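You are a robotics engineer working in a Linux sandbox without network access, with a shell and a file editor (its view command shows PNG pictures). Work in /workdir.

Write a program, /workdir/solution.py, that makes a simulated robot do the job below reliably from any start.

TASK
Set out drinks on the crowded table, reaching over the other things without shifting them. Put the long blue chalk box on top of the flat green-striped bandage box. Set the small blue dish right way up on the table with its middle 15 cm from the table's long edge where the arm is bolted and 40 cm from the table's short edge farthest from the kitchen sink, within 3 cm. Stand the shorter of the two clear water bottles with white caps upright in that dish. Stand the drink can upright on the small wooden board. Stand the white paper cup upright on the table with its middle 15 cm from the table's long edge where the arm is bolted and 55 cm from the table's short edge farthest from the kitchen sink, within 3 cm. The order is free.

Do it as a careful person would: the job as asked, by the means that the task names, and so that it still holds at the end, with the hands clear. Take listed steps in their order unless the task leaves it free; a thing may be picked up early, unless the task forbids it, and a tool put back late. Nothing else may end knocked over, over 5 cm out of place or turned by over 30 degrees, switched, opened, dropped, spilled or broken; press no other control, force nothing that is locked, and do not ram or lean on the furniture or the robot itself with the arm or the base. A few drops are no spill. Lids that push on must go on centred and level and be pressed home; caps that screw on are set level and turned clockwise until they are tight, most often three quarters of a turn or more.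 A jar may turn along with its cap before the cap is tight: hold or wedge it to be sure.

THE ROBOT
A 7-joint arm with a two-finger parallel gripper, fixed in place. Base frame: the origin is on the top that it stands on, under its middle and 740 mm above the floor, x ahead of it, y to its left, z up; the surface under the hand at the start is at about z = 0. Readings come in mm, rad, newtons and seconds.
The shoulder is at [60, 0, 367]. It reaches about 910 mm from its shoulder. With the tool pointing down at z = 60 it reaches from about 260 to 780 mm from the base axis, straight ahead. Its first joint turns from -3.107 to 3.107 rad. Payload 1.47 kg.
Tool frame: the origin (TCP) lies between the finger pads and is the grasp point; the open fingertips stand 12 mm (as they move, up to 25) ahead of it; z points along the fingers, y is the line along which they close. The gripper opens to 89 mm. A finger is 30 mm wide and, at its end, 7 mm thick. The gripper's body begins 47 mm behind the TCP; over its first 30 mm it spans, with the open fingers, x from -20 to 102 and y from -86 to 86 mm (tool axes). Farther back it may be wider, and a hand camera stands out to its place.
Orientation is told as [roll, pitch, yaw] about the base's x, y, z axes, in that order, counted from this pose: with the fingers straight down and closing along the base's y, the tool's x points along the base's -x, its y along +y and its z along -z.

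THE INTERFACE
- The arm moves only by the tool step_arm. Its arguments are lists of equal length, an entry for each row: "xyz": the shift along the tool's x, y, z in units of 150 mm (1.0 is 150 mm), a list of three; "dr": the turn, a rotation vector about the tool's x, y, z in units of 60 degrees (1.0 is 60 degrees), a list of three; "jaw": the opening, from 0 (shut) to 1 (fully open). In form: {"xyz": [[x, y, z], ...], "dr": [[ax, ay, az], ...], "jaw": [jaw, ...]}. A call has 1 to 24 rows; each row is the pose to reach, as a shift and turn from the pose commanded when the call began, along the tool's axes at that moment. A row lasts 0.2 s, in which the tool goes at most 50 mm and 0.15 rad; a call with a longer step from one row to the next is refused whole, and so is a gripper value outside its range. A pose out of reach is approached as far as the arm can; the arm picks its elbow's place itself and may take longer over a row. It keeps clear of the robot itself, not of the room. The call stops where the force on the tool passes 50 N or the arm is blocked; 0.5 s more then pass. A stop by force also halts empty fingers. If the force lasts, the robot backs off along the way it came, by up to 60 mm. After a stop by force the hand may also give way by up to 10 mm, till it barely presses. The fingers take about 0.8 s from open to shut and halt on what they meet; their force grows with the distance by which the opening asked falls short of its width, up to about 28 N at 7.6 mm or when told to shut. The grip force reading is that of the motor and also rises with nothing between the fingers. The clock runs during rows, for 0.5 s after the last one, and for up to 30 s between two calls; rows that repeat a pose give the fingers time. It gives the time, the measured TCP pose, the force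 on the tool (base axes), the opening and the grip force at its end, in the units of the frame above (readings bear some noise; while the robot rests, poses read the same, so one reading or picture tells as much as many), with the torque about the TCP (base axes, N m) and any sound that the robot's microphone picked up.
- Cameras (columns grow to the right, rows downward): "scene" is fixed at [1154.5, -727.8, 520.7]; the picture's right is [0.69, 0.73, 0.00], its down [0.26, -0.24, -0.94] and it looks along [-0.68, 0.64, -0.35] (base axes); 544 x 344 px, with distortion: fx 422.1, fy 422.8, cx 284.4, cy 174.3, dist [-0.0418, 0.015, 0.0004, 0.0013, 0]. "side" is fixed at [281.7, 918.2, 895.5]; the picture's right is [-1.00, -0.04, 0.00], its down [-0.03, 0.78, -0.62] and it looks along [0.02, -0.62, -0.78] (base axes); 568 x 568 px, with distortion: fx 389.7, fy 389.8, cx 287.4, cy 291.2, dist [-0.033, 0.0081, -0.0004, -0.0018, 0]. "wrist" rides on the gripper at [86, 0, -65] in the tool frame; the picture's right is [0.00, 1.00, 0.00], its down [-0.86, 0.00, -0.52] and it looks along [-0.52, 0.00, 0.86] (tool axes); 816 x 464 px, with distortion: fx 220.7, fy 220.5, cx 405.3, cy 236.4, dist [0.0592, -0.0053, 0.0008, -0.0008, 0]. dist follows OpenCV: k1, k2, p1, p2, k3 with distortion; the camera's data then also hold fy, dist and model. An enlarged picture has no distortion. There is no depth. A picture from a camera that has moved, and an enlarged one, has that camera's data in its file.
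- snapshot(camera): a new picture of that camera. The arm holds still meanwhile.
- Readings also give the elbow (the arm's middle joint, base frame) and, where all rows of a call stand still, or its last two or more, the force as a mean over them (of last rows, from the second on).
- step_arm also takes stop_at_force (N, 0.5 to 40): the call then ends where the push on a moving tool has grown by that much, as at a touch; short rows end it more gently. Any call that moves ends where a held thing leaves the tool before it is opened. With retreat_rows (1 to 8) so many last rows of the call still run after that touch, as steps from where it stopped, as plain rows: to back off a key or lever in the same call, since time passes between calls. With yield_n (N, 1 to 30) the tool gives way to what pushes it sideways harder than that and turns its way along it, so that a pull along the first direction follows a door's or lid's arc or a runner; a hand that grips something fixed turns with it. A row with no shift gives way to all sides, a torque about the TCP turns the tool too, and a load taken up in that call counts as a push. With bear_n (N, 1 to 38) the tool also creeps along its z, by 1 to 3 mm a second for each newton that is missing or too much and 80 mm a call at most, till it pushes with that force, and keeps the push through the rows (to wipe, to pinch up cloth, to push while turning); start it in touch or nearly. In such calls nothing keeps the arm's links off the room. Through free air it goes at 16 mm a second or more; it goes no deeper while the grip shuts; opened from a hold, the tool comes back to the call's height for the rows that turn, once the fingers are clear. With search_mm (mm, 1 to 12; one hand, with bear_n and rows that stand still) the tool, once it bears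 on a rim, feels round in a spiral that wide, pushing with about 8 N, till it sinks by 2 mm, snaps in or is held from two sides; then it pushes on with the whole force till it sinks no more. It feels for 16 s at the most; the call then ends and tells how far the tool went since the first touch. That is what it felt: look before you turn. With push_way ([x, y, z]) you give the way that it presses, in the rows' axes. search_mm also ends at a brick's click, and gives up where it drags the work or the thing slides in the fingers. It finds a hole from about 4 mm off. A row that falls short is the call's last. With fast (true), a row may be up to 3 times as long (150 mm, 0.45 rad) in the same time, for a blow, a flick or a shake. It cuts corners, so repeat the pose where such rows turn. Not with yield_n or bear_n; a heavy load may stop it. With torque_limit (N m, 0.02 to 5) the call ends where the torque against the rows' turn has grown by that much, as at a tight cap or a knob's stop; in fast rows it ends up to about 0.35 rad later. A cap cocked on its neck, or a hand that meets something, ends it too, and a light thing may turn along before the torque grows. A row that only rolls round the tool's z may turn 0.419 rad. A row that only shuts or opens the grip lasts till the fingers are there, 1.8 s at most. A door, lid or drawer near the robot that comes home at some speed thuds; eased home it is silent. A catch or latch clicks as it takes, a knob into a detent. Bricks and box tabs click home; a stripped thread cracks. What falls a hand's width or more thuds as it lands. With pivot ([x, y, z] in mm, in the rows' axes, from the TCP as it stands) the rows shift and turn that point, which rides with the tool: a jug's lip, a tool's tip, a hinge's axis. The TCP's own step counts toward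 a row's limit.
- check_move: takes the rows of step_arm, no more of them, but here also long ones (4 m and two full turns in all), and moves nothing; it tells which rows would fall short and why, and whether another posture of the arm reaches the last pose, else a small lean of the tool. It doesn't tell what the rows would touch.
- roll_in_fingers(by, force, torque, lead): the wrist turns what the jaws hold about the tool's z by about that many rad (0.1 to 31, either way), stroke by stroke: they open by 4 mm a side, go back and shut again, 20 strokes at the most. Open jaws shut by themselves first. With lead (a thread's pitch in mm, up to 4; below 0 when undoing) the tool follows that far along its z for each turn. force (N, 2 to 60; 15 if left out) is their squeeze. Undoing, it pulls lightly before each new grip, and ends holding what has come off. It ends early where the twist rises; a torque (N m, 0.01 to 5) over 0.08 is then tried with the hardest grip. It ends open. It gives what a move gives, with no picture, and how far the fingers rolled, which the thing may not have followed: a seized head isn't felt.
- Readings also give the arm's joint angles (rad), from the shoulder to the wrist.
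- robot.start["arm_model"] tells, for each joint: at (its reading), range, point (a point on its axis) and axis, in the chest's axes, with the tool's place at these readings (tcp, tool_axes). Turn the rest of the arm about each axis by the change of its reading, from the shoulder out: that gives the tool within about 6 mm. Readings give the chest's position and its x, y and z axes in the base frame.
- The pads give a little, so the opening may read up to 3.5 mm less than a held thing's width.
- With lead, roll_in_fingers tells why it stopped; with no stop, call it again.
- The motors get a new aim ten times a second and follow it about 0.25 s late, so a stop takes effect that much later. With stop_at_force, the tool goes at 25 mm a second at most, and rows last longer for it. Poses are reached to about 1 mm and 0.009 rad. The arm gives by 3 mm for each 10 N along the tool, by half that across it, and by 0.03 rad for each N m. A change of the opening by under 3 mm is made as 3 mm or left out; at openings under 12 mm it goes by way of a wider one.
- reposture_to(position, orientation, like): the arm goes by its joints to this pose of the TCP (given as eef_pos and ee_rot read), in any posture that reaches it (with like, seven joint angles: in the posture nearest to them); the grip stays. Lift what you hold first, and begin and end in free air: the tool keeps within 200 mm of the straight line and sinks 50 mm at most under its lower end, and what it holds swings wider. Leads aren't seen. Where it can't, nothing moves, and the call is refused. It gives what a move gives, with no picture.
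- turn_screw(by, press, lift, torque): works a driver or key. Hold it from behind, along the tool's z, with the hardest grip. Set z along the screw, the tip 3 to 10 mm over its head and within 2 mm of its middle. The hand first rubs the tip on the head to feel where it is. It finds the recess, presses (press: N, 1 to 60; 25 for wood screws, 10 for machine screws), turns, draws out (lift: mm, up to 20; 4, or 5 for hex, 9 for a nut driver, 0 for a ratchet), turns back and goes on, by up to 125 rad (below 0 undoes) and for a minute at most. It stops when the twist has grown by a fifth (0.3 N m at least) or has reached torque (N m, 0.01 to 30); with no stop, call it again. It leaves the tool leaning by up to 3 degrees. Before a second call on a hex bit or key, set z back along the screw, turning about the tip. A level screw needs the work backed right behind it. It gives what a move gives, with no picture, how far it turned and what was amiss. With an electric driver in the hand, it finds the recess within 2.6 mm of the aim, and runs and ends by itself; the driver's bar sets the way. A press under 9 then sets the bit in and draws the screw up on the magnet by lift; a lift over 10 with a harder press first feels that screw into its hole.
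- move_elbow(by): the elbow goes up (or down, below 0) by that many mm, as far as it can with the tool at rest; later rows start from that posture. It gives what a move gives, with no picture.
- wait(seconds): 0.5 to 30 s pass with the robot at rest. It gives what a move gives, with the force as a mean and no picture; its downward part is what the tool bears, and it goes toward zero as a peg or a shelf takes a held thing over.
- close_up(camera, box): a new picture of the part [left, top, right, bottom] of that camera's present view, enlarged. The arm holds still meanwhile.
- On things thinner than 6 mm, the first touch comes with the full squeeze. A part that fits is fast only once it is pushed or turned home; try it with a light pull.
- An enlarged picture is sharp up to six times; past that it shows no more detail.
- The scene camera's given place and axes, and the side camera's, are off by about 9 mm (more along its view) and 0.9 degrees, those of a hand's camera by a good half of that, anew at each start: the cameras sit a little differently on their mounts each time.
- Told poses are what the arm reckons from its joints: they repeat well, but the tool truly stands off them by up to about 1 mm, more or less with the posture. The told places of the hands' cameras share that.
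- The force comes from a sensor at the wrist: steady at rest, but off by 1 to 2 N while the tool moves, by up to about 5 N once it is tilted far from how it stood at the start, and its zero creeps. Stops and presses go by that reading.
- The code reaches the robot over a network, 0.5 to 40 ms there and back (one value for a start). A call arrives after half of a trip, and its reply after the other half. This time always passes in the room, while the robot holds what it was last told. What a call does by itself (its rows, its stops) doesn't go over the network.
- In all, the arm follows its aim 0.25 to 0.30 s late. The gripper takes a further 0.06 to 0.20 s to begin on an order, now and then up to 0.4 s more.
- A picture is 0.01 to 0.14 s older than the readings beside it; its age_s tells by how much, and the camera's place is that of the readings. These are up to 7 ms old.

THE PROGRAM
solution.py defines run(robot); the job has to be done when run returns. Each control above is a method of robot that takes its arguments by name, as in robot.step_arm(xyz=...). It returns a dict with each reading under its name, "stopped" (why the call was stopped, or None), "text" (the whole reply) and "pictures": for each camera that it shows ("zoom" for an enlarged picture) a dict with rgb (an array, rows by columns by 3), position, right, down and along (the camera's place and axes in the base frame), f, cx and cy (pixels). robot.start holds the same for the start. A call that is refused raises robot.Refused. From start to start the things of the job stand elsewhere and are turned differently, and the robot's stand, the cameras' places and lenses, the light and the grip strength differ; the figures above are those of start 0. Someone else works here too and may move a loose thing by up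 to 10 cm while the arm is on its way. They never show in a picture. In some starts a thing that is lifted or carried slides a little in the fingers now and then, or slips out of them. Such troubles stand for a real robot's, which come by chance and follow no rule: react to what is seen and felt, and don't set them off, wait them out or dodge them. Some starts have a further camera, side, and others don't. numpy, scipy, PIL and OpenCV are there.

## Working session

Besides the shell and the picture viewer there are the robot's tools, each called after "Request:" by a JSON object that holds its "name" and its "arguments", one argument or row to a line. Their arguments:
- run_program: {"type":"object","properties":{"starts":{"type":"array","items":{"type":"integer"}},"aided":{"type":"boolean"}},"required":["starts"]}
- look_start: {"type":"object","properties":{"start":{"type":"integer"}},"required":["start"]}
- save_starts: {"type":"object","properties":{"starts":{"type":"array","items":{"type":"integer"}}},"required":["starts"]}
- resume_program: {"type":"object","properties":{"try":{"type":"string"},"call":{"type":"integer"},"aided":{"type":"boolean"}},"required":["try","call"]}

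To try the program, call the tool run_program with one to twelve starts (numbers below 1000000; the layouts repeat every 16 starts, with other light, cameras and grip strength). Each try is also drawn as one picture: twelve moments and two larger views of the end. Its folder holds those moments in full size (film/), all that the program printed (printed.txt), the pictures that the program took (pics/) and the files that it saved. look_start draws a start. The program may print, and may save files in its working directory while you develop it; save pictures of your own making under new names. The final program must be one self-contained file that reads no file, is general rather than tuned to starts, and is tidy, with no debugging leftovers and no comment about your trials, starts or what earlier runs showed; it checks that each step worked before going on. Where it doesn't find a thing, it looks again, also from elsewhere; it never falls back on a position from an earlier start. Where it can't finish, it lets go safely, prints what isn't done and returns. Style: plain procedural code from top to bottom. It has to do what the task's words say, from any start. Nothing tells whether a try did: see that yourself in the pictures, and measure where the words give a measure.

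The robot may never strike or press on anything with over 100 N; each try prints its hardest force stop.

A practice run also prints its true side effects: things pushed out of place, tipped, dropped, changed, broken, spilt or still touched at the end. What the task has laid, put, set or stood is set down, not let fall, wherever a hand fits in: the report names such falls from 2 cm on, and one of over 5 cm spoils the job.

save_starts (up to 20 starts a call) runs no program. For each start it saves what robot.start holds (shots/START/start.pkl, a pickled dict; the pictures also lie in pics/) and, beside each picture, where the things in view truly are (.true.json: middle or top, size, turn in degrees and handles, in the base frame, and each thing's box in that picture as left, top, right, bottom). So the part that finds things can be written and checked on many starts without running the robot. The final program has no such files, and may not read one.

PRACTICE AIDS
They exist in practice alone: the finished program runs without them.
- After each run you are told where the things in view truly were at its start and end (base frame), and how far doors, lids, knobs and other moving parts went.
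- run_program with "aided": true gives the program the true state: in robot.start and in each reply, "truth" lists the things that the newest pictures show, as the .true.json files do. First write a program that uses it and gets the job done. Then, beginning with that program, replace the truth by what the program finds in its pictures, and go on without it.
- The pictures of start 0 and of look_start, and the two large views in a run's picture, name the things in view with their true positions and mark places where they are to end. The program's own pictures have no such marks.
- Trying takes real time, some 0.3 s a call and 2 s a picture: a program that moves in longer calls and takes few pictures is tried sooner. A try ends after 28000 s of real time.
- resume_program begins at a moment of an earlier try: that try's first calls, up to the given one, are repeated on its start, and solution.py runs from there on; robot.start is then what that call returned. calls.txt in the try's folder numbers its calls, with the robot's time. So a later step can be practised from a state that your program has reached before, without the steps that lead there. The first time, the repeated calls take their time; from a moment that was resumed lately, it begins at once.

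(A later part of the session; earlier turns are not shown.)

```bash
cd /workdir; ls -R runs/002_start0 | head -50; cut -c1-900 runs/002_start0/printed.txt; cat runs/002_start0/calls.txt | cut -c1-200
```

```text
runs/002_start0:
calls.txt
film
film.png
out.pkl
pics
printed.txt
solution.py

runs/002_start0/film:
00_0s.png
01_0s.png
02_0s.png
03_0s.png
04_0s.png
05_0s.png
06_3s.png
07_3s.png
08_3s.png
09_3s.png
10_3s.png
11_3s.png

runs/002_start0/pics:
000_scene.json
000_scene.png
000_side.json
000_side.png
000_wrist.json
000_wrist.png
002_wrist.json
002_wrist.png
003_zoom.json
003_zoom.png
004_zoom.json
004_zoom.png
005_zoom.json
005_zoom.png
006_zoom.json
006_zoom.png
007_zoom.json
007_zoom.png
['Refused', 'start']
step 2.544360637664795 dict_keys(['stopped', 'text', 'clock', 'eef_pos', 'ee_rot', 'contact_force', 'ft_torque', 'gripper_width', 'finger_force', 'joint angles', 'elbow', "joints allow a turn about the tool's z of", 'chest position', 'chest axes', 'truth', 'pictures']) []
clock: 2.4
eef_pos: [449.5, 151.1, 279.5]
ee_rot: [-0.002, -0.258, 0.523]
contact_force: [0.0, 0.7, -0.3]
ft_torque: [-0.08, -0.03, -0.02]
gripper_width: 88.8
finger_force: 0.1
joint angles: [-0.072, -0.297, 0.429, 2.546, 0.279, 0.628, 2.766]
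elbow: [21.9, 25.1, 661.0]
joints allow a turn about the tool's z of: [0.873, -6.283]
chest position: [-0.1, 0.1, 367.1]
chest axes: [[1.0, 0.0, 0.0], [0.0, 1.0, 0.0], [0.0, 0.0, 1.0]]
snap 2.5936248302459717 taken
close 1.5692734718322754 1.59 times; it has an f, cx and cy of its own
{'position': array([363.5,  99.9, 319.5]), 'right': array([-0.5027,  0.8645, -0.0027]), 'down': array([0.5991, 0.3505, 0.7199]), 'along': array([ 0.6232,  0.3603, -0.6941]), 'f': 351.7, 'cx': 403.4, 'cy': 358.0, 'age_s': 0.091, 'rgb': (459, 816, 3)}
{'position': array([363.5,  99.7, 319.5]), 'right': array([-0.5027,  0.8645, -0.0027]), 'down': array([0.5988, 0.3504, 0.7202]), 'along': array([ 0.6234,  0.3605, -0.6938]), 'f': 229.8, 'cx': 404.6, 'cy': 233.9, 'age_s': 0.111, 'rgb': (459, 816, 3)}
{'position': array([363.6,  99.5, 319.5]), 'right': array([-0.5026,  0.8646, -0.0025]), 'down': array([0.5986, 0.3501, 0.7205]), 'along': array([ 0.6237,  0.3606, -0.6935]), 'f': 751.1, 'cx': 392.0, 'cy': 582.2, 'age_s': 0.107, 'rgb': (459, 816, 3)}
{'stopped': None, 'text': 'would fall short: row 1 (row 1: joint 7 at its end (1 is at the shoulder); short by 51.0 mm and 0.035 rad; no clear posture reaches the last pose from here; it does with the tool turned by [0.227, -0.471, 0.0] rad about the base axes)', 'would fall short': 'row 1 (row 1: joint 7 at its end (1 is at the shoulder); short by 51.0 mm and 0.035 rad; no clear posture reaches the last pose from here; it does with the tool turned by [0.227, -0.471, 0.0] rad about the base axes)', 'truth': [{'name': 'blue chalk box', 'centre': [491.0, 172.0, 43.0], 'size': [112.0, 26.0, 36.0], 'yaw': 43.0, 'tilt': 16, 'foot_top_z': [11.0, 76.0]}, {'name': 'bandage box', 'centre': [661.0, 355.0, 31.0], 'size': [108.0, 66.0, 21.0], 'yaw': 33.0, 'tilt': 0,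 'foot_top_z': [20.0, 41.0]}, {'name': 'blue dish', 'centre': [549.0, 240.0, 24.0], 'size': [98.0, 97.0, 26.0], 'yaw': 45.0, 'tilt': 0, 
{'stopped': None, 'text': 'every row is in reach', 'every row is in reach': '', 'truth': [{'name': 'blue chalk box', 'centre': [491.0, 172.0, 43.0], 'size': [112.0, 26.0, 36.0], 'yaw': 43.0, 'tilt': 16, 'foot_top_z': [11.0, 76.0]}, {'name': 'bandage box', 'centre': [661.0, 355.0, 31.0], 'size': [108.0, 66.0, 21.0], 'yaw': 33.0, 'tilt': 0, 'foot_top_z': [20.0, 41.0]}, {'name': 'blue dish', 'centre': [549.0, 240.0, 24.0], 'size': [98.0, 97.0, 26.0], 'yaw': 45.0, 'tilt': 0, 'foot_top_z': [11.0, 37.0]}, {'name': 'bare table strip', 'top': [120.0, 120.0, 0.0], 'size': [1160.0, 230.0], 'yaw': 45.0}, {'name': 'small water bottle', 'centre': [769.0, 328.0, 63.0], 'size': [50.0, 50.0, 126.0], 'yaw': -5.0, 'tilt': 0, 'foot_top_z': [0.0, 126.0]}, {'name': 'drink can', 'centre': [322.0, 25.0, 53.0], 'size': [53.0, 53.0, 106.0], 'yaw': 104.0, 'tilt': 0, 'foot_top_z': [0.0, 106.0]}, {'name': 'small wo
{'stopped': None, 'text': "would fall short: row 1 (row 1: the arm would meet the robot's body; short by 200.0 mm and 0.681 rad; another posture of the arm reaches the last pose)", 'would fall short': "row 1 (row 1: the arm would meet the robot's body; short by 200.0 mm and 0.681 rad; another posture of the arm reaches the last pose)", 'truth': [{'name': 'blue chalk box', 'centre': [491.0, 172.0, 43.0], 'size': [112.0, 26.0, 36.0], 'yaw': 43.0, 'tilt': 16, 'foot_top_z': [11.0, 76.0]}, {'name': 'bandage box', 'centre': [661.0, 355.0, 31.0], 'size': [108.0, 66.0, 21.0], 'yaw': 33.0, 'tilt': 0, 'foot_top_z': [20.0, 41.0]}, {'name': 'blue dish', 'centre': [549.0, 240.0, 24.0], 'size': [98.0, 97.0, 26.0], 'yaw': 45.0, 'tilt': 0, 'foot_top_z': [11.0, 37.0]},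 {'name': 'bare table strip', 'top': [120.0, 120.0, 0.0], 'size': [1160.0, 230.0], 'yaw': 45.0}, {'name': 'small water bottle', 'centre': 
{'stopped': None, 'text': "would fall short: row 1 (row 1: the arm would meet the robot's body; short by 126.0 mm and 0.436 rad; another posture of the arm reaches the last pose)", 'would fall short': "row 1 (row 1: the arm would meet the robot's body; short by 126.0 mm and 0.436 rad; another posture of the arm reaches the last pose)", 'truth': [{'name': 'blue chalk box', 'centre': [491.0, 172.0, 43.0], 'size': [112.0, 26.0, 36.0], 'yaw': 43.0, 'tilt': 16, 'foot_top_z': [11.0, 76.0]}, {'name': 'bandage box', 'centre': [661.0, 355.0, 31.0], 'size': [108.0, 66.0, 21.0], 'yaw': 33.0, 'tilt': 0, 'foot_top_z': [20.0, 41.0]}, {'name': 'blue dish', 'centre': [549.0, 240.0, 24.0], 'size': [98.0, 97.0, 26.0], 'yaw': 45.0, 'tilt': 0, 'foot_top_z': [11.0, 37.0]}, {'name': 'bare table strip', 'top': [120.0, 120.0, 0.0], 'size': [1160.0, 230.0], 'yaw': 45.0}, {'name': 'small water bottle', 'centre': 
1 2.4 s step_arm
2 2.4 s snapshot
3 2.5 s close_up
4 2.5 s close_up
5 2.5 s close_up
6 2.5 s close_up
7 2.6 s close_up
8 2.6 s check_move
9 2.6 s check_move
10 2.6 s check_move
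11 2.6 s check_move
```

```bash
cd /workdir; cat > dev/mont.py <<'E'
import sys,cv2,numpy as np
def mont(ims,cols,out,scale=1.0,labels=None):
    ims=[cv2.resize(i,None,fx=scale,fy=scale,interpolation=cv2.INTER_AREA) if scale!=1 else i.copy() for i in ims]
    ims=[np.dstack([i]*3) if i.ndim==2 else i for i in ims]
    H=max(i.shape[0] for i in ims);W=max(i.shape[1] for i in ims)
    ims=[np.ascontiguousarray(np.pad(i,((0,H-i.shape[0]),(0,W-i.shape[1]),(0,0)))) for i in ims]
    if labels:
        for i,l in zip(ims,labels): cv2.putText(i,str(l),(4,16),0,0.5,(0,255,255),1)
    while len(ims)%cols: ims.append(ims[0]*0)
    cv2.imwrite(out,np.vstack([np.hstack(ims[j:j+cols]) for j in range(0,len(ims),cols)]))
if __name__=='__main__':
    mont([cv2.imread(f) for f in sys.argv[4:]],int(sys.argv[2]),sys.argv[1],float(sys.argv[3]),[f[-24:] for f in sys.argv[4:]])
E
python3 dev/mont.py tmp/a.png 2 1 runs/002_start0/pics/00[2-7]*.png
```

```text
(no output)
```

View /workdir/tmp/a.png

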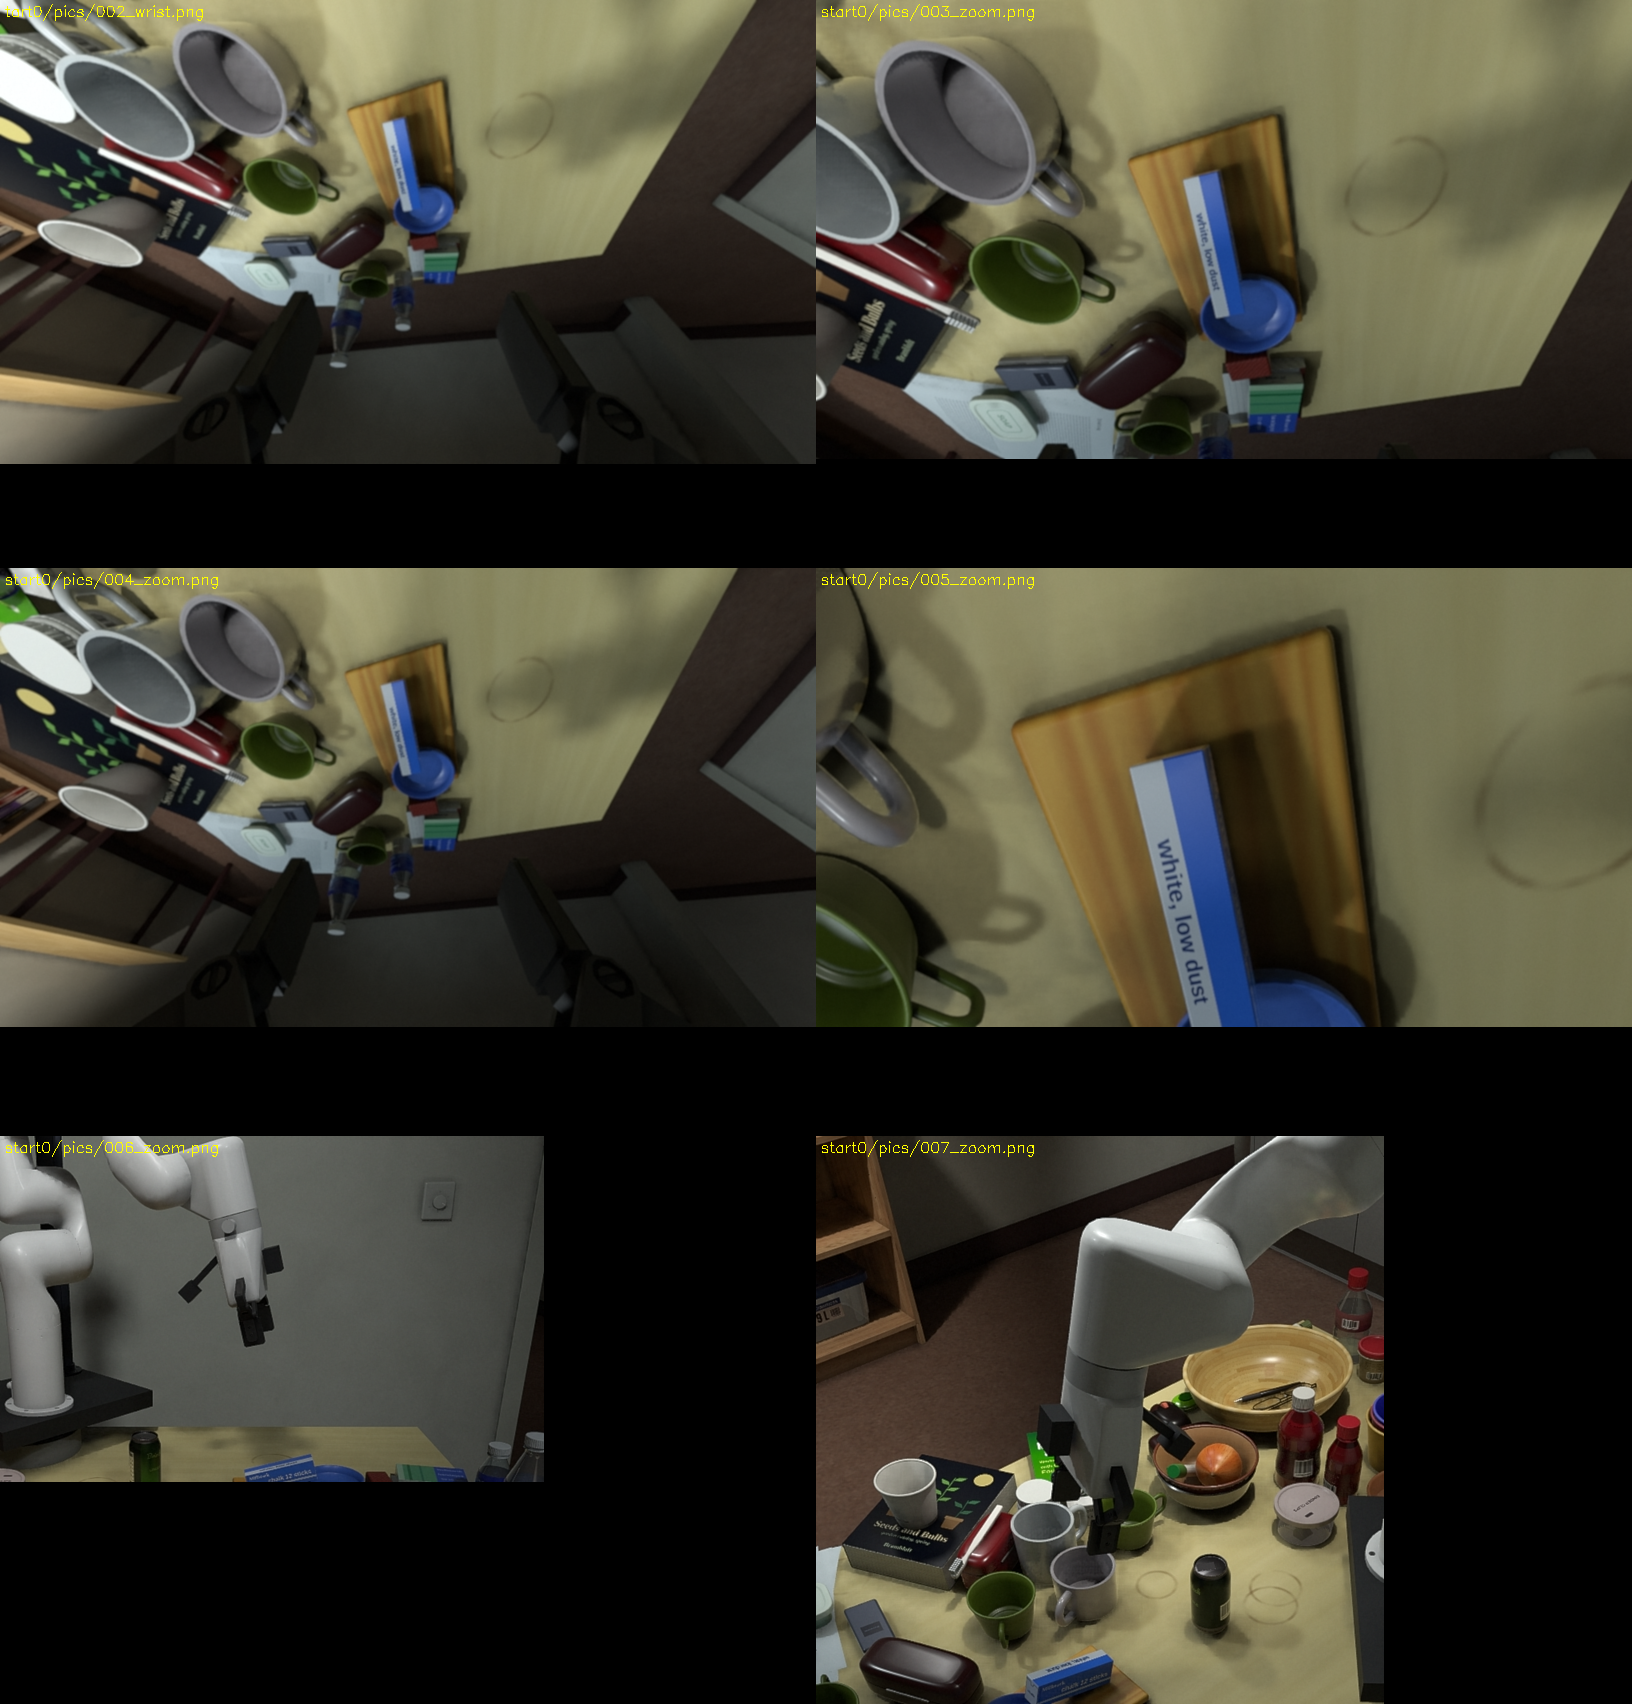

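```bash
cd /workdir; cat > dev/base.py <<'E'
import pickle, time
import numpy as np
import cv2
from scipy.spatial.transform import Rotation as Rot, Slerp

DOWN = np.diag([-1.0, 1.0, -1.0])
AXIS = np.array([60.0, 0.0, 0.0])
UP = np.array([0.0, 0.0, 1.0])
S = {}

def rz(deg): return Rot.from_euler("z", deg, degrees=True).as_matrix()
def heading(deg): return rz(deg)[:, 0]
def bearing(p): return np.degrees(np.arctan2(p[1] - AXIS[1], p[0] - AXIS[0]))
def radius(p): return np.hypot(p[0] - AXIS[0], p[1] - AXIS[1])
def polar(r, b, z): return AXIS + r * heading(b) + z * UP

def pose_of(r):
    return np.array(r["eef_pos"], float), Rot.from_euler("xyz", r["ee_rot"]).as_matrix() @ DOWN

def tool(yaw, lean=0.0, roll=0.0):
    """camera stands out toward yaw; fingers lean toward yaw; then rolled about the fingers"""
    return Rot.from_euler("ZYZ", [yaw, -lean, roll + 180], degrees=True).as_matrix() @ DOWN

def follow(robot, poses, **kw):
    for k in range(0, len(poses), 24):
        p0, R0 = S['cmd']
        part = poses[k:k + 24]
        xyz = [(R0.T @ (p - p0) / 150).tolist() for p, R in part]
        dr = [(Rot.from_matrix(R0.T @ R).as_rotvec() / np.radians(60)).tolist() for p, R in part]
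        S['r'] = r = robot.step_arm(xyz=xyz, dr=dr, jaw=[S['jaw']] * len(part), **kw)
        S['cmd'] = part[-1]
        p, R = pose_of(r)
        err = np.linalg.norm(p - part[-1][0])
        if r['stopped'] or err > 4:
            print('   !! stopped', r['stopped'], 'err', np.round(p - part[-1][0], 1), r['contact_force'], r['joint angles'])
            S['cmd'] = (p, R)
            return False
    return True

def line(robot, p, R=None, step=30.0, **kw):
    p0, R0 = S['cmd']
    R = R0 if R is None else R
    w = Rot.from_matrix(R @ R0.T).as_rotvec()
    n = int(max(1, np.ceil(np.linalg.norm(p - p0) / step), np.ceil(np.linalg.norm(w) / 0.12)))
    return follow(robot, [(p0 + t * (p - p0), Rot.from_rotvec(t * w).as_matrix() @ R0) for t in np.arange(1, n + 1) / n], **kw)

def swing(robot, p, R, step=35.0):
    p0, R0 = S['cmd']
    a = np.array([radius(p0), bearing(p0), p0[2]]); b = np.array([radius(p), bearing(p), p[2]])
    A, B = rz(-a[1]) @ R0, rz(-b[1]) @ R
    w = Rot.from_matrix(B @ A.T).as_rotvec()
    sweep = abs(np.radians(b[1] - a[1]))
    length = np.linalg.norm([b[0] - a[0], b[2] - a[2], sweep * max(a[0], b[0])])
    n = int(max(1, np.ceil(length / step), np.ceil((np.linalg.norm(w) + sweep) / 0.13)))
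    poses = []
    for t in np.arange(1, n + 1) / n:
        c = a + t * (b - a)
        poses.append((polar(*c), rz(c[1]) @ Rot.from_rotvec(t * w).as_matrix() @ A))
    return follow(robot, poses)

def jaws(robot, mm, n=1):
    S['jaw'] = float(np.clip(mm / 89.0, 0, 1))
    follow(robot, [S['cmd']] * n)
    return S['r']['gripper_width']

def home(robot, p, R):
    b = np.radians(bearing(p))
    S['r'] = r = robot.reposture_to(position=list(map(float, p)), orientation=Rot.from_matrix(R @ DOWN.T).as_euler('xyz').tolist(), like=[b, 0, 0, 1.6, 0, 1.2, 0])
    S['cmd'] = (np.array(p, float), R)
    return r
E
cat dev/base.py > solution.py; cat > dev/aided1.py <<'E'

NAMES = ['blue chalk box','bandage box','blue dish','small water bottle','drink can','small wooden board','paper cup']
def T(name):
    return [t for t in S['r']['truth'] if t['name'] == name][0]
def C(name): return np.array(T(name)['centre'], float)
LAST = {}
def log(tag):
    r = S['r']
    print(f"{r['clock']:6.1f} {tag:8s} tcp {r['eef_pos']} err {np.round(np.array(r['eef_pos'])-S['cmd'][0],1)} w {r['gripper_width']} ff {r['finger_force']} F {r['contact_force']} q {np.round(r['joint angles'],2).tolist()}")
    for t in r['truth']:
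        if t['name'] in NAMES:
            v = (t['centre'], t['yaw'], t['tilt'], t['foot_top_z'])
            if LAST.get(t['name']) != v: print('             ', t['name'], v)
            LAST[t['name']] = v

def move(robot, name, grasp, open_mm, shut_mm, goal, carry):
    p, R = grasp()
    swing(robot, np.array([*(p - 70 * R[:, 2])[:2], max(230, p[2]+100)]), R); jaws(robot, open_mm); log('over')
    p, R = grasp()
    line(robot, p - 70 * R[:, 2], R); log('pre')
    if PICS: robot.snapshot(camera='wrist')
    p, R = grasp()
    line(robot, p - 60 * R[:, 2], R)
    line(robot, p, R, step=15); log('at')
    if PICS: robot.snapshot(camera='wrist')
    jaws(robot, shut_mm, 2); log('shut')
    line(robot, p + 25 * UP, step=8); log('lift')
    line(robot, p + carry * UP, step=20); log('lift2')
    if PICS: robot.snapshot(camera='wrist')
    q, Q = goal(p, R)
    swing(robot, np.array([q[0], q[1], max(p[2] + carry, q[2]+50)]), Q); log('carried')
    line(robot, q + 8 * UP, step=20); log('low')
    line(robot, q - 8 * UP, step=1.5, stop_at_force=3); log('touch')
    jaws(robot, open_mm, 2); log('open')
    line(robot, S['cmd'][0] - 60 * Q[:, 2], step=15); log('back')
    line(robot, np.array([*S['cmd'][0][:2], 240])); log('up')

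PICS = True
def run(robot):
    S['r'] = robot.start; S['jaw'] = 1.0; S['cmd'] = pose_of(robot.start)
    log('start')
    st = T('bare table strip'); a = st['yaw']; u, w = heading(a), heading(a + 90)
    corner = np.array(st['top']) + 630 * u + 120 * w
    home(robot, polar(420, a - 25, 320), tool(a - 25, 20)); log('home')

    def shifted(c0, c1, turn):
        return lambda p, R: (c1() + turn(p) @ (p - c0), turn(p) @ R)
    n = 'blue chalk box'
    yaw = T(n)['yaw']
    c0 = C(n)
    move(robot, n, lambda: (C(n) - 14 * tool(T(n)['yaw'], 36)[:, 2], tool(T(n)['yaw'], 36)), 55, 0,
         shifted(c0, lambda: C('bandage box') + 28.5 * UP, lambda p: tool(T('bandage box')['yaw'], 20) @ tool(yaw, 36).T), 70)
    n = 'blue dish'
    g = corner - 400 * u - 150 * w + 13 * UP
    def dish():
        b = bearing(C(n)) - 90
        R = tool(b, 25, 90)
        return C(n) + 13 * UP - 47 * heading(b) - 8 * R[:, 2], R
    c0 = C(n)
    move(robot, n, dish, 30, 0, shifted(c0, lambda: g, lambda p: rz(bearing(g) - bearing(c0))), 50)
    n = 'small water bottle'
    def bottle():
        R = tool(bearing(C(n)), 40)
        return C(n) + 56 * UP - 8 * R[:, 2], R
    c0 = C(n)
    move(robot, n, bottle, 60, 0, shifted(c0, lambda: C('blue dish') + 54 * UP, lambda p: rz(bearing(g) - bearing(c0))), 110)
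    n = 'drink can'
    def can():
        R = tool(bearing(C(n)), 0)
        return C(n) + 33 * UP, R
    c0 = C(n)
    move(robot, n, can, 85, 0, shifted(c0, lambda: C('small wooden board') + 58.5 * UP, lambda p: rz(bearing(C('small wooden board')) - bearing(c0))), 150)
    n = 'paper cup'
    g = corner - 550 * u - 150 * w + 35 * UP
    def cup():
        R = tool(bearing(C(n)), 20)
        return C(n) + 25 * UP, R
    c0 = C(n)
    move(robot, n, cup, 89, 74, shifted(c0, lambda: g, lambda p: rz(bearing(g) - bearing(c0))), 110)
E
cat dev/aided1.py >> solution.py
```

```text
(no output)
```

Request:
{"name": "run_program", "arguments": {
  "starts": [0],
  "aided": true
}}

```text
start 0: the program ran to its end; ended at 111 s after 86 calls; force stops 0; side effects: drink can was let fall 4 cm into its place; picture: runs/003_start0/film.png
truly, at the start (base frame, mm): blue chalk box middle [491.0, 172.0, 43.0], turned 43.0 degrees; bandage box middle [661.0, 355.0, 31.0], turned 33.0 degrees; blue dish middle [549.0, 240.0, 24.0], turned 45.0 degrees; bare table strip top [120.0, 120.0, 0.0], turned 45.0 degrees; small water bottle middle [769.0, 328.0, 63.0], turned -5.0 degrees; drink can middle [322.0, 25.0, 53.0], turned 104.0 degrees; small wooden board middle [509.0, 195.0, 6.0], turned 45.0 degrees; paper cup middle [756.0, -130.0, 80.0], turned 18.0 degrees; marker cap middle [384.0, -217.0, 72.0], turned -24.0 degrees; flashlight switch middle [503.0, -256.0, 60.0], slid to -0.0 (shut 0.0, open 7.0); vitamin bottle cap middle [582.0, -155.0, 71.0], turned 150.0 degrees; flashlight middle [514.0, -259.0, 47.0], turned 146.0 degrees; wrist strap middle [532.0, -258.0, 44.0]; green cup middle [441.0, -157.0, 29.0], turned -139.0 degrees;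 flashlight tail cap middle [474.0, -316.0, 45.0], turned 146.0 degrees; green marker middle [372.0, -253.0, 47.0], turned -24.0 degrees
truly, at the end (base frame, mm): blue chalk box middle [626.0, 305.0, 60.0], turned 33.0 degrees; bandage box middle [661.0, 355.0, 31.0], turned 33.0 degrees; blue dish middle [549.0, 241.0, 24.0], turned 45.0 degrees; bare table strip top [120.0, 120.0, 0.0], turned 45.0 degrees; small water bottle middle [769.0, 328.0, 63.0], turned -5.0 degrees; drink can middle [319.0, 30.0, 53.0], turned 107.0 degrees; small wooden board middle [509.0, 195.0, 6.0], turned 45.0 degrees; paper cup middle [756.0, -130.0, 80.0], turned 18.0 degrees; tub lid middle [190.0, -182.0, 44.0], turned 45.0 degrees; clear tub middle [190.0, -182.0, 23.0], turned 45.0 degrees; low grey mug middle [503.0, 6.0, 32.0], turned 70.0 degrees; green cup middle [441.0, -157.0, 29.0], turned -139.0 degrees; marker cap middle [384.0, -217.0, 72.0], turned -24.0 degrees; green cup middle [596.0, 55.0, 29.0], turned 100.0 degrees; berry drink bottle middle [134.0, -262.0, 65.0], turned 25.0 degrees; berry drink bottle cap middle [134.0, -262.0, 123.0], turned 25.0 degrees
truly, parts that move: flashlight switch slides from 0 (shut) to 7 (open) mm: -0 at the start, -0 to -0 on the way, -0 at the end; large glasses case lid turns from 0 (shut) to 108 (open) degrees: -0 at the start, -0 to -0 on the way, -0 at the end; red tin lid turns from 0 (shut) to 108 (open) degrees: -0 at the start, -0 to -0 on the way, -0 at the end; thick catalog cover turns from 0 (shut) to 175 (open) degrees: -0 at the start, -0 to -0 on the way, -0 at the end; phone lid turns from 0 (shut) to 155 (open) degrees: -0 at the start, -0 to -0 on the way, -0 at the end
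  53.7] [0.5, -0.5, -0.1] [2.862, -1.381, -1.588, 0.576, 1.602, -1.468, -2.805]
  93.6 pre      tcp [691.3, -26.0, 224.5] err [0. 0. 0.] w 88.8 ff 0.1 F [0.5, -0.5, -0.1] q [2.86, -1.38, -1.59, 0.58, 1.6, -1.47, -2.8]
   !! stopped None err [-36.8  79.9  49.8] [0.4, 0.1, 0.3] [2.908, -1.405, -1.597, 0.426, 1.583, -1.433, -2.873]
   !! stopped None err [-56.9  79.9 100.1] [-0.2, -0.5, 0.1] [2.836, -1.408, -1.606, 0.56, 1.588, -1.417, -2.808]
  95.3 at       tcp [699.1, -50.1, 205.1] err [0. 0. 0.] w 88.8 ff 0.1 F [-0.2, -0.5, 0.1] q [2.84, -1.41, -1.61, 0.56, 1.59, -1.42, -2.81]
  96.5 shut     tcp [699.1, -50.0, 205.1] err [0.  0.1 0. ] w 74.1 ff 0.1 F [-0.1, -0.5, 0.0] q [2.84, -1.41, -1.61, 0.56, 1.59, -1.42, -2.81]
   !! stopped None err [-54.   75.2  70.6] [0.8, -0.1, 0.3] [2.873, -1.421, -1.604, 0.469, 1.583, -1.405, -2.864]
  97.5 lift     tcp [702.0, -54.8, 200.6] err [0. 0. 0.] w 74.1 ff 0.0 F [0.8, -0.1, 0.3] q [2.87, -1.42, -1.6, 0.47, 1.58, -1.4, -2.86]
   !! stopped None err [-54.7  74.5 -14.8] [0.4, 0.1, 0.2] [2.869, -1.421, -1.602, 0.476, 1.583, -1.408, -2.861]
  98.3 lift2    tcp [701.3, -55.5, 200.2] err [0. 0. 0.] w 74.1 ff 0.1 F [0.4, 0.1, 0.2] q [2.87, -1.42, -1.6, 0.48, 1.58, -1.41, -2.86]
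 103.8 carried  tcp [198.2, 156.4, 214.4] err [ 0.4  1.  -0.6] w 74.1 ff 0.1 F [-0.1, 0.0, 0.4] q [1.88, -0.77, -0.52, 2.98, 2.27, -0.74, -1.91]
   !! stopped None err [ 1.   0.8 21.5] [0.3, -0.2, 0.3] [0.054, -0.066, 0.887, 2.95, 3.025, 0.113, -2.913]
 106.6 low      tcp [198.8, 156.2, 89.5] err [0. 0. 0.] w 74.1 ff 0.1 F [0.3, -0.2, 0.3] q [0.05, -0.07, 0.89, 2.95, 3.02, 0.11, -2.91]
   !! stopped None err [ 0.8  1.1 32.2] [0.3, 0.1, 0.2] [0.017, -0.045, 0.894, 2.946, 3.061, 0.124, -2.985]
 108.0 touch    tcp [198.7, 156.5, 87.1] err [0. 0. 0.] w 74.1 ff 0.0 F [0.3, 0.1, 0.2] q [0.02, -0.04, 0.89, 2.95, 3.06, 0.12, -2.98]
 109.4 open     tcp [198.7, 156.5, 87.1] err [0. 0. 0.] w 88.8 ff 0.0 F [0.3, 0.0, 0.4] q [0.02, -0.04, 0.89, 2.95, 3.06, 0.12, -2.98]
   !! stopped None err [ 13.6  15.4 -56.4] [0.2, 0.1, 0.3] [0.017, -0.045, 0.894, 2.946, 3.061, 0.124, -2.985]
 110.1 back     tcp [198.7, 156.5, 87.1] err [0. 0. 0.] w 88.8 ff 0.0 F [0.2, 0.1, 0.3] q [0.02, -0.04, 0.89, 2.95, 3.06, 0.12, -2.98]
   !! stopped None err [-1.00e-01 -3.00e-01 -1.52e+02] [0.5, -0.1, 0.2] [0.03, -0.054, 0.892, 2.948, 3.046, 0.12, -2.957]
 110.9 up       tcp [198.6, 156.2, 88.0] err [0. 0. 0.] w 88.8 ff 0.0 F [0.5, -0.1, 0.2] q [0.03, -0.05, 0.89, 2.95, 3.05, 0.12, -2.96]
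```

```bash
cd /workdir; head -24 runs/003_start0/printed.txt
```

```text
   0.0 start    tcp [477.0, -198.7, 321.5] err [0. 0. 0.] w 88.8 ff 0.1 F [0.0, 0.0, 0.0] q [-0.48, -0.02, 0.04, 2.08, 0.0, 1.08, 2.7]
              blue chalk box ([491.0, 172.0, 43.0], 43.0, 16, [11.0, 76.0])
              bandage box ([661.0, 355.0, 31.0], 33.0, 0, [20.0, 41.0])
              blue dish ([549.0, 240.0, 24.0], 45.0, 0, [11.0, 37.0])
              small water bottle ([769.0, 328.0, 63.0], -5.0, 0, [0.0, 126.0])
              drink can ([322.0, 25.0, 53.0], 104.0, 0, [0.0, 106.0])
              small wooden board ([509.0, 195.0, 6.0], 45.0, 0, [0.0, 11.0])
              paper cup ([756.0, -130.0, 80.0], 18.0, 0, [45.0, 115.0])
   3.4 home     tcp [454.4, 143.6, 320.0] err [-0.3 -0.   0. ] w 88.8 ff 0.1 F [0.3, -0.2, 0.2] q [1.09, -0.5, -0.72, 2.54, -0.54, 0.7, 0.4]
   5.9 over     tcp [455.0, 138.8, 230.4] err [0.1 0.5 0.4] w 54.7 ff 0.1 F [0.1, -0.2, 0.2] q [1.36, -0.42, -1.32, 2.81, -0.63, -0.04, -0.15]
   7.3 pre      tcp [455.1, 138.5, 110.6] err [ 0.2  0.2 -0.4] w 54.7 ff 0.1 F [0.2, 0.1, 0.0] q [2.5, -0.53, -2.41, 2.79, -0.2, -0.52, -0.62]
   9.4 at       tcp [485.3, 166.4, 53.7] err [ 0.3  0.  -0.6] w 54.7 ff 0.1 F [0.2, 0.1, 0.4] q [2.75, -0.79, -2.55, 2.59, -0.05, -0.62, -0.75]
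  11.0 shut     tcp [485.2, 166.4, 53.9] err [ 0.2  0.  -0.4] w 26.0 ff 28.5 F [0.1, 0.0, 0.4] q [2.75, -0.79, -2.55, 2.6, -0.05, -0.62, -0.75]
              blue chalk box ([490.0, 172.0, 43.0], 43.0, 15, [11.0, 76.0])
  12.4 lift     tcp [484.9, 166.3, 79.5] err [-0.1 -0.1  0.2] w 26.0 ff 28.3 F [0.2, -0.1, -0.5] q [2.7, -0.69, -2.49, 2.64, -0.05, -0.56, -0.72]
              blue chalk box ([490.0, 172.0, 69.0], 43.0, 15, [37.0, 101.0])
              blue dish ([549.0, 241.0, 24.0], 45.0, 0, [11.0, 37.0])
  13.7 lift2    tcp [484.1, 166.0, 124.0] err [-0.9 -0.4 -0.3] w 26.0 ff 28.1 F [0.2, 0.1, -0.8] q [2.56, -0.52, -2.35, 2.69, -0.07, -0.44, -0.63]
              blue chalk box ([489.0, 172.0, 114.0], 43.0, 15, [81.0, 146.0])
   !! stopped None err [-36.3 -49.2  -0.3] [0.1, 0.0, -0.7] [3.063, -1.538, -1.592, 1.243, 1.388, -1.208, -2.552]
  17.4 carried  tcp [620.7, 303.2, 124.0] err [0. 0. 0.] w 26.0 ff 28.0 F [0.1, 0.0, -0.7] q [3.06, -1.54, -1.59, 1.24, 1.39, -1.21, -2.55]
              blue chalk box ([625.0, 307.0, 112.0], 36.0, 3, [91.0, 133.0])
   !! stopped None err [-35.4 -50.   43.1] [-0.2, -0.2, -0.8] [3.061, -1.566, -1.553, 1.237, 1.353, -1.232, -2.562]
  18.1 low      tcp [621.6, 302.4, 123.8] err [0. 0. 0.] w 26.0 ff 27.5 F [-0.2, -0.2, -0.8] q [3.06, -1.57, -1.55, 1.24, 1.35, -1.23, -2.56]
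```

```bash
cd /workdir; python3 - <<'E'
s=open('dev/base.py').read()
i=s.index('def home(')
s=s[:i]+'''def forward(q):
    m = S['model']
    R, t = np.eye(3), np.zeros(3)
    turns = Rot.from_rotvec(np.array(m['axis']) * (q - np.array(m['at']))[:, None]).as_matrix()
    for T, c in zip(turns, np.array(m['point'])):
        t = t + R @ (c - T @ c)
        R = R @ T
    return S['chest'] + t + R @ np.array(m['tcp']), R @ np.array(m['tool_axes']).T

def posture(p, R):
    from scipy.optimize import least_squares
    lo, hi = np.array(S['model']['range']).T
    b = bearing(p)
    x = rz(-b) @ R[:, 0]
    q0 = np.clip([np.radians(b), 0.3, 0, 1.8, 0, 0.8, -np.arctan2(x[1], x[0])], lo + 0.1, hi - 0.1)
    def miss(q):
        p1, R1 = forward(q)
        return np.r_[p1 - p, 300 * Rot.from_matrix(R1 @ R.T).as_rotvec(), 2 * q[2], 0.5 * q[4]]
    fit = least_squares(miss, q0, bounds=(lo + 0.03, hi - 0.03), max_nfev=60)
    return fit.x, np.linalg.norm(fit.fun[:6])

def home(robot, p, R):
    q, e = posture(p, R)
    S['r'] = r = robot.reposture_to(position=list(map(float, p)), orientation=Rot.from_matrix(R @ DOWN.T).as_euler('xyz').tolist(), like=q.tolist())
    print('   like', np.round(q, 2), round(e, 1), 'got', np.round(r['joint angles'], 2))
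    S['cmd'] = (np.array(p, float), R)
    return r

def begin(robot):
    S['r'] = robot.start; S['jaw'] = 1.0; S['cmd'] = pose_of(robot.start)
    S['model'] = robot.start['arm_model']; S['chest'] = np.array(robot.start['chest position'])
'''
open('dev/base.py','w').write(s)
E
cat dev/base.py > solution.py; cat >> solution.py <<'E'

def log(tag):
    r = S['r']
    print(f"{r['clock']:6.1f} {time.time()-S['t']:6.1f} {tag:8s} tcp {r['eef_pos']} err {np.round(np.array(r['eef_pos'])-S['cmd'][0],1)} q {np.round(r['joint angles'],2).tolist()} elbow {r['elbow']}")
def run(robot):
    begin(robot); S['t']=time.time()
    a = [t for t in robot.start['truth'] if t['name']=='bare table strip'][0]['yaw']
    home(robot, polar(420, a - 25, 320), tool(a - 25, 20)); log('home')
    for r,b,z,l,ro in ((420,-25,230,36,0),(700,-25,230,30,0),(700,-60,230,20,0),(300,-20,230,0,0),(220,0,230,0,0),(500,-20,230,0,60),(700,-20,230,30,20),(330,0,230,30,0),(700,-20,230,30,0)):
        swing(robot, polar(r,a+b,z), tool(a+b,l,ro)); log('swing')
    for r,b,z,l,ro in ((420,-25,230,36,0),(700,-25,230,30,0),(700,-20,230,30,0)):
        home(robot, polar(r,a+b,z), tool(a+b,l,ro)); log('home')
E
```

```text
(no output)
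```

Request:
{"name": "run_program", "arguments": {
  "starts": [0,8],
  "aided": true
}}

```text
start 0: the program ran to its end; ended at 33 s after 13 calls; force stops 0; side effects: blue box doesn't lie flat; picture: runs/004_start0/film.png
truly, at the start (base frame, mm): blue chalk box middle [491.0, 172.0, 43.0], turned 43.0 degrees; bandage box middle [661.0, 355.0, 31.0], turned 33.0 degrees; blue dish middle [549.0, 240.0, 24.0], turned 45.0 degrees; bare table strip top [120.0, 120.0, 0.0], turned 45.0 degrees; small water bottle middle [769.0, 328.0, 63.0], turned -5.0 degrees; drink can middle [322.0, 25.0, 53.0], turned 104.0 degrees; small wooden board middle [509.0, 195.0, 6.0], turned 45.0 degrees; paper cup middle [756.0, -130.0, 80.0], turned 18.0 degrees; marker cap middle [384.0, -217.0, 72.0], turned -24.0 degrees; flashlight switch middle [503.0, -256.0, 60.0], slid to -0.0 (shut 0.0, open 7.0); vitamin bottle cap middle [582.0, -155.0, 71.0], turned 150.0 degrees; flashlight middle [514.0, -259.0, 47.0], turned 146.0 degrees; wrist strap middle [532.0, -258.0, 44.0]; green cup middle [441.0, -157.0, 29.0], turned -139.0 degrees; flashlight tail cap middle [474.0, -316.0, 45.0], turned 146.0 degrees; green marker middle [372.0, -253.0, 47.0], turned -24.0 degrees
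truly, at the end (base frame, mm): blue chalk box middle [491.0, 172.0, 43.0], turned 43.0 degrees; bandage box middle [661.0, 355.0, 31.0], turned 33.0 degrees; blue dish middle [549.0, 240.0, 24.0], turned 45.0 degrees; bare table strip top [120.0, 120.0, 0.0], turned 45.0 degrees; small water bottle middle [769.0, 328.0, 63.0], turned -5.0 degrees; drink can middle [322.0, 25.0, 53.0], turned 104.0 degrees; small wooden board middle [509.0, 195.0, 6.0], turned 45.0 degrees; paper cup middle [756.0, -130.0, 80.0], turned 18.0 degrees; small water bottle cap middle [769.0, 328.0, 124.0], turned -5.0 degrees; water bottle cap middle [850.0, 230.0, 186.0], turned 10.0 degrees; red wooden block middle [609.0, 281.0, 21.0], turned 45.0 degrees; green cup middle [779.0, 232.0, 29.0], turned -72.0 degrees; white memo pad middle [666.0, 346.0, 10.0], turned 37.0 degrees; water bottle middle [850.0, 230.0, 94.0], turned 10.0 degrees; large glasses case lid middle [682.0, 162.0, 45.0], turned to -0.0 degrees (shut 0.0, open 108.0); large glasses case middle [682.0, 162.0, 14.0], turned -17.0 degrees
truly, parts that move: flashlight switch slides from 0 (shut) to 7 (open) mm: -0 at the start, -0 to -0 on the way, -0 at the end; large glasses case lid turns from 0 (shut) to 108 (open) degrees: -0 at the start, -0 to -0 on the way, -0 at the end; red tin lid turns from 0 (shut) to 108 (open) degrees: -0 at the start, -0 to -0 on the way, -0 at the end; thick catalog cover turns from 0 (shut) to 175 (open) degrees: -0 at the start, -0 to -0 on the way, -0 at the end
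   like [ 0.35 -0.38 -0.    2.56  0.    0.61 -0.  ] 0.0 got [ 0.35 -0.38 -0.    2.56  0.    0.61 -0.  ]
   3.9    3.5 home     tcp [453.9, 143.8, 320.0] err [-0.8  0.2  0. ] q [0.35, -0.38, -0.0, 2.56, 0.0, 0.61, -0.0] elbow [2.9, -20.9, 658.0]
   5.0    4.6 swing    tcp [455.0, 143.9, 230.2] err [0.3 0.3 0.2] q [0.38, -0.18, -0.03, 2.88, 0.01, -0.19, -0.01] elbow [61.1, -1.1, 665.0]
   7.3    7.2 swing    tcp [717.8, 239.5, 230.2] err [0.  0.1 0.2] q [0.34, 0.59, 0.01, 1.73, 0.01, 0.3, -0.01] elbow [254.1, 70.0, 581.0]
  10.5   10.1 swing    tcp [736.2, -180.2, 230.4] err [0.1 1.  0.4] q [-0.14, 0.65, -0.14, 1.53, 0.14, 0.62, -0.09] elbow [276.2, -38.9, 567.9]
  15.0   14.5 swing    tcp [332.0, 126.8, 230.0] err [0.1 0.  0. ] q [0.33, -0.45, 0.12, 2.77, 0.07, 0.82, -0.05] elbow [-18.0, -19.9, 654.0]
  16.3   15.8 swing    tcp [215.6, 155.4, 229.7] err [ 0.  -0.2 -0.3] q [0.63, -0.86, 0.18, 3.0, 0.16, 1.0, -0.13] elbow [-97.9, -104.0, 597.0]
  19.4   19.1 swing    tcp [513.1, 211.1, 230.1] err [-0.1 -0.2  0.1] q [0.45, 0.22, -0.02, 2.07, 0.0, 0.85, -1.05] elbow [162.0, 49.1, 642.0]
  21.3   20.9 swing    tcp [694.8, 295.6, 230.0] err [ 0.4 -0.2  0. ] q [0.53, 0.6, -0.1, 1.72, 0.16, 0.31, -0.46] elbow [241.2, 100.9, 580.9]
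  24.6   23.8 swing    tcp [293.3, 233.1, 229.6] err [-0.  -0.2 -0.4] q [0.8, -0.6, -0.05, 3.12, -0.11, 0.1, 0.07] elbow [-23.9, -89.1, 639.1]
  27.8   27.0 swing    tcp [694.3, 295.6, 229.8] err [-0.1 -0.2 -0.2] q [0.59, 0.6, -0.17, 1.72, 0.25, 0.31, -0.18] elbow [238.0, 108.7, 580.1]
   like [ 0.35 -0.17 -0.    2.89 -0.   -0.2   0.  ] 0.0 got [ 0.41 -0.18 -0.03  2.89  0.1  -0.2  -0.08]
  29.9   28.9 home     tcp [454.5, 143.8, 230.2] err [-0.2  0.2  0.2] q [0.41, -0.18, -0.03, 2.89, 0.1, -0.2, -0.08] elbow [61.1, -1.1, 665.0]
   like [ 0.35  0.59  0.    1.73  0.    0.3  -0.  ] 0.0 got [ 0.37  0.59 -0.02  1.72  0.03  0.3  -0.02]
  32.0   31.5 home     tcp [718.3, 239.5, 230.3] err [0.5 0.1 0.3] q [0.37, 0.59, -0.02, 1.72, 0.03, 0.3, -0.02] elbow [252.9, 74.0, 580.9]
   like [ 0.44  0.59  0.    1.73  0.    0.3  -0.  ] 0.0 got [ 0.44  0.59 -0.01  1.73  0.    0.3   0.  ]
  32.9   32.4 home     tcp [694.6, 295.3, 230.8] err [ 0.2 -0.5  0.8] q [0.44, 0.59, -0.01, 1.73, 0.0, 0.3, 0.0] elbow [246.1, 88.2, 582.0]

start 8: the program ran to its end; ended at 34 s after 13 calls; force stops 0; side effects: blue box doesn't lie flat; picture: runs/004_start8/film.png
truly, at the start (base frame, mm): blue chalk box middle [469.0, -226.0, 43.0], turned -2.0 degrees; bandage box middle [718.0, -216.0, 31.0], turned -12.0 degrees; blue dish middle [558.0, -218.0, 24.0], turned 0.0 degrees; bare table strip top [170.0, 0.0, 0.0], turned 0.0 degrees; small water bottle middle [776.0, -312.0, 63.0], turned -50.0 degrees; drink can middle [216.0, -175.0, 53.0], turned 90.0 degrees; small wooden board middle [498.0, -222.0, 6.0], turned 0.0 degrees; paper cup middle [443.0, -626.0, 80.0], turned -27.0 degrees; red wooden block middle [629.0, -232.0, 21.0], turned 0.0 degrees
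truly, at the end (base frame, mm): blue chalk box middle [469.0, -226.0, 43.0], turned -2.0 degrees; bandage box middle [718.0, -216.0, 31.0], turned -12.0 degrees; blue dish middle [558.0, -218.0, 24.0], turned 0.0 degrees; bare table strip top [170.0, 0.0, 0.0], turned 0.0 degrees; small water bottle middle [776.0, -312.0, 63.0], turned -50.0 degrees; drink can middle [216.0, -175.0, 53.0], turned 90.0 degrees; small wooden board middle [498.0, -222.0, 6.0], turned 0.0 degrees; paper cup middle [443.0, -626.0, 80.0], turned -27.0 degrees; small water bottle cap middle [776.0, -312.0, 124.0], turned -50.0 degrees; water bottle cap middle [764.0, -438.0, 186.0], turned -35.0 degrees; white memo pad middle [716.0, -226.0, 10.0], turned -8.0 degrees; red wooden block middle [629.0, -232.0, 21.0], turned 0.0 degrees; green cup middle [716.0, -387.0, 29.0], turned -117.0 degrees; water bottle middle [764.0, -438.0, 94.0], turned -35.0 degrees; large glasses case lid middle [597.0, -368.0, 45.0], turned to -0.0 degrees (shut 0.0, open 108.0); large glasses case middle [597.0, -368.0, 14.0], turned -62.0 degrees
truly, parts that move: large glasses case lid turns from 0 (shut) to 108 (open) degrees: -0 at the start, -0 to -0 on the way, -0 at the end; thick catalog cover turns from 0 (shut) to 175 (open) degrees: -0 at the start, -0 to -0 on the way, -0 at the end; red tin lid turns from 0 (shut) to 108 (open) degrees: -0 at the start, -0 to -0 on the way, -0 at the end
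   like [-0.44 -0.38 -0.    2.56  0.    0.61 -0.  ] 0.0 got [-0.41 -0.39 -0.02  2.57 -0.01  0.61  0.01]
   3.7    3.7 home     tcp [440.1, -177.9, 319.9] err [-0.5 -0.4 -0.1] q [-0.41, -0.39, -0.02, 2.57, -0.01, 0.61, 0.01] elbow [3.0, 24.0, 658.0]
   4.8    4.8 swing    tcp [441.4, -177.2, 230.0] err [0.8 0.3 0. ] q [-0.46, -0.17, 0.03, 2.89, -0.02, -0.2, 0.02] elbow [62.1, 1.0, 665.0]
   7.0    6.7 swing    tcp [694.4, -295.6, 229.6] err [-0.   0.2 -0.4] q [-0.45, 0.59, 0.02, 1.72, -0.02, 0.3, 0.02] elbow [247.0, -88.9, 581.0]
  10.2   10.1 swing    tcp [410.4, -605.2, 229.6] err [ 0.4  1.  -0.4] q [-0.93, 0.65, -0.15, 1.53, 0.15, 0.62, -0.09] elbow [184.9, -181.1, 568.0]
  14.5   13.9 swing    tcp [341.4, -102.7, 229.4] err [-0.5 -0.1 -0.6] q [-0.44, -0.45, 0.1, 2.77, 0.06, 0.82, -0.04] elbow [-11.1, 39.9, 652.9]
  15.9   15.6 swing    tcp [279.5, 0.2, 229.6] err [-0.5  0.2 -0.4] q [-0.16, -0.86, 0.18, 3.0, 0.16, 1.0, -0.12] elbow [-124.1, 38.9, 598.1]
  18.8   18.1 swing    tcp [529.6, -171.3, 229.3] err [-0.2 -0.3 -0.7] q [-0.3, 0.22, -0.04, 2.06, 0.01, 0.86, -1.06] elbow [169.1, -36.9, 641.7]
  20.7   19.9 swing    tcp [718.2, -239.1, 230.7] err [0.4 0.3 0.7] q [-0.23, 0.6, -0.13, 1.72, 0.2, 0.31, -0.49] elbow [261.1, -53.1, 581.0]
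  23.9   23.1 swing    tcp [389.0, -0.1, 229.5] err [-1.  -0.1 -0.5] q [0.02, -0.6, -0.09, 3.12, -0.19, 0.1, 0.12] elbow [-62.0, -8.0, 638.0]
  27.9   26.3 swing    tcp [718.1, -239.0, 230.7] err [0.3 0.4 0.7] q [-0.18, 0.6, -0.18, 1.72, 0.26, 0.32, -0.19] elbow [263.1, -47.1, 580.0]
   like [-0.44 -0.17 -0.    2.89 -0.   -0.2   0.  ] 0.0 got [-0.37 -0.18 -0.05  2.89  0.09 -0.2  -0.07]
  30.7   29.4 home     tcp [440.7, -177.9, 230.5] err [ 0.1 -0.4  0.5] q [-0.37, -0.18, -0.05, 2.89, 0.09, -0.2, -0.07] elbow [60.1, -2.1, 664.9]
   like [-0.44  0.59  0.    1.73  0.    0.3  -0.  ] 0.0 got [-0.4   0.59 -0.04  1.72  0.04  0.3  -0.03]
  33.0   31.5 home     tcp [694.7, -296.4, 229.7] err [ 0.3 -0.6 -0.3] q [-0.4, 0.59, -0.04, 1.72, 0.04, 0.3, -0.03] elbow [249.9, -83.0, 581.2]
   like [-0.35  0.59  0.    1.73  0.    0.3  -0.  ] 0.0 got [-0.33  0.59 -0.02  1.72  0.02  0.3  -0.01]
  33.8   32.8 home     tcp [717.8, -239.8, 229.6] err [ 0.  -0.4 -0.4] q [-0.33, 0.59, -0.02, 1.72, 0.02, 0.3, -0.01] elbow [255.0, -68.1, 581.0]
```

```bash
cd /workdir; cat >> dev/base.py <<'E'

_logf = open('log.txt', 'w')
def print(*a):
    _logf.write(' '.join(str(x) for x in a) + '\n'); _logf.flush()
E
cat dev/base.py dev/aided1.py > solution.py
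```

```text
(no output)
```

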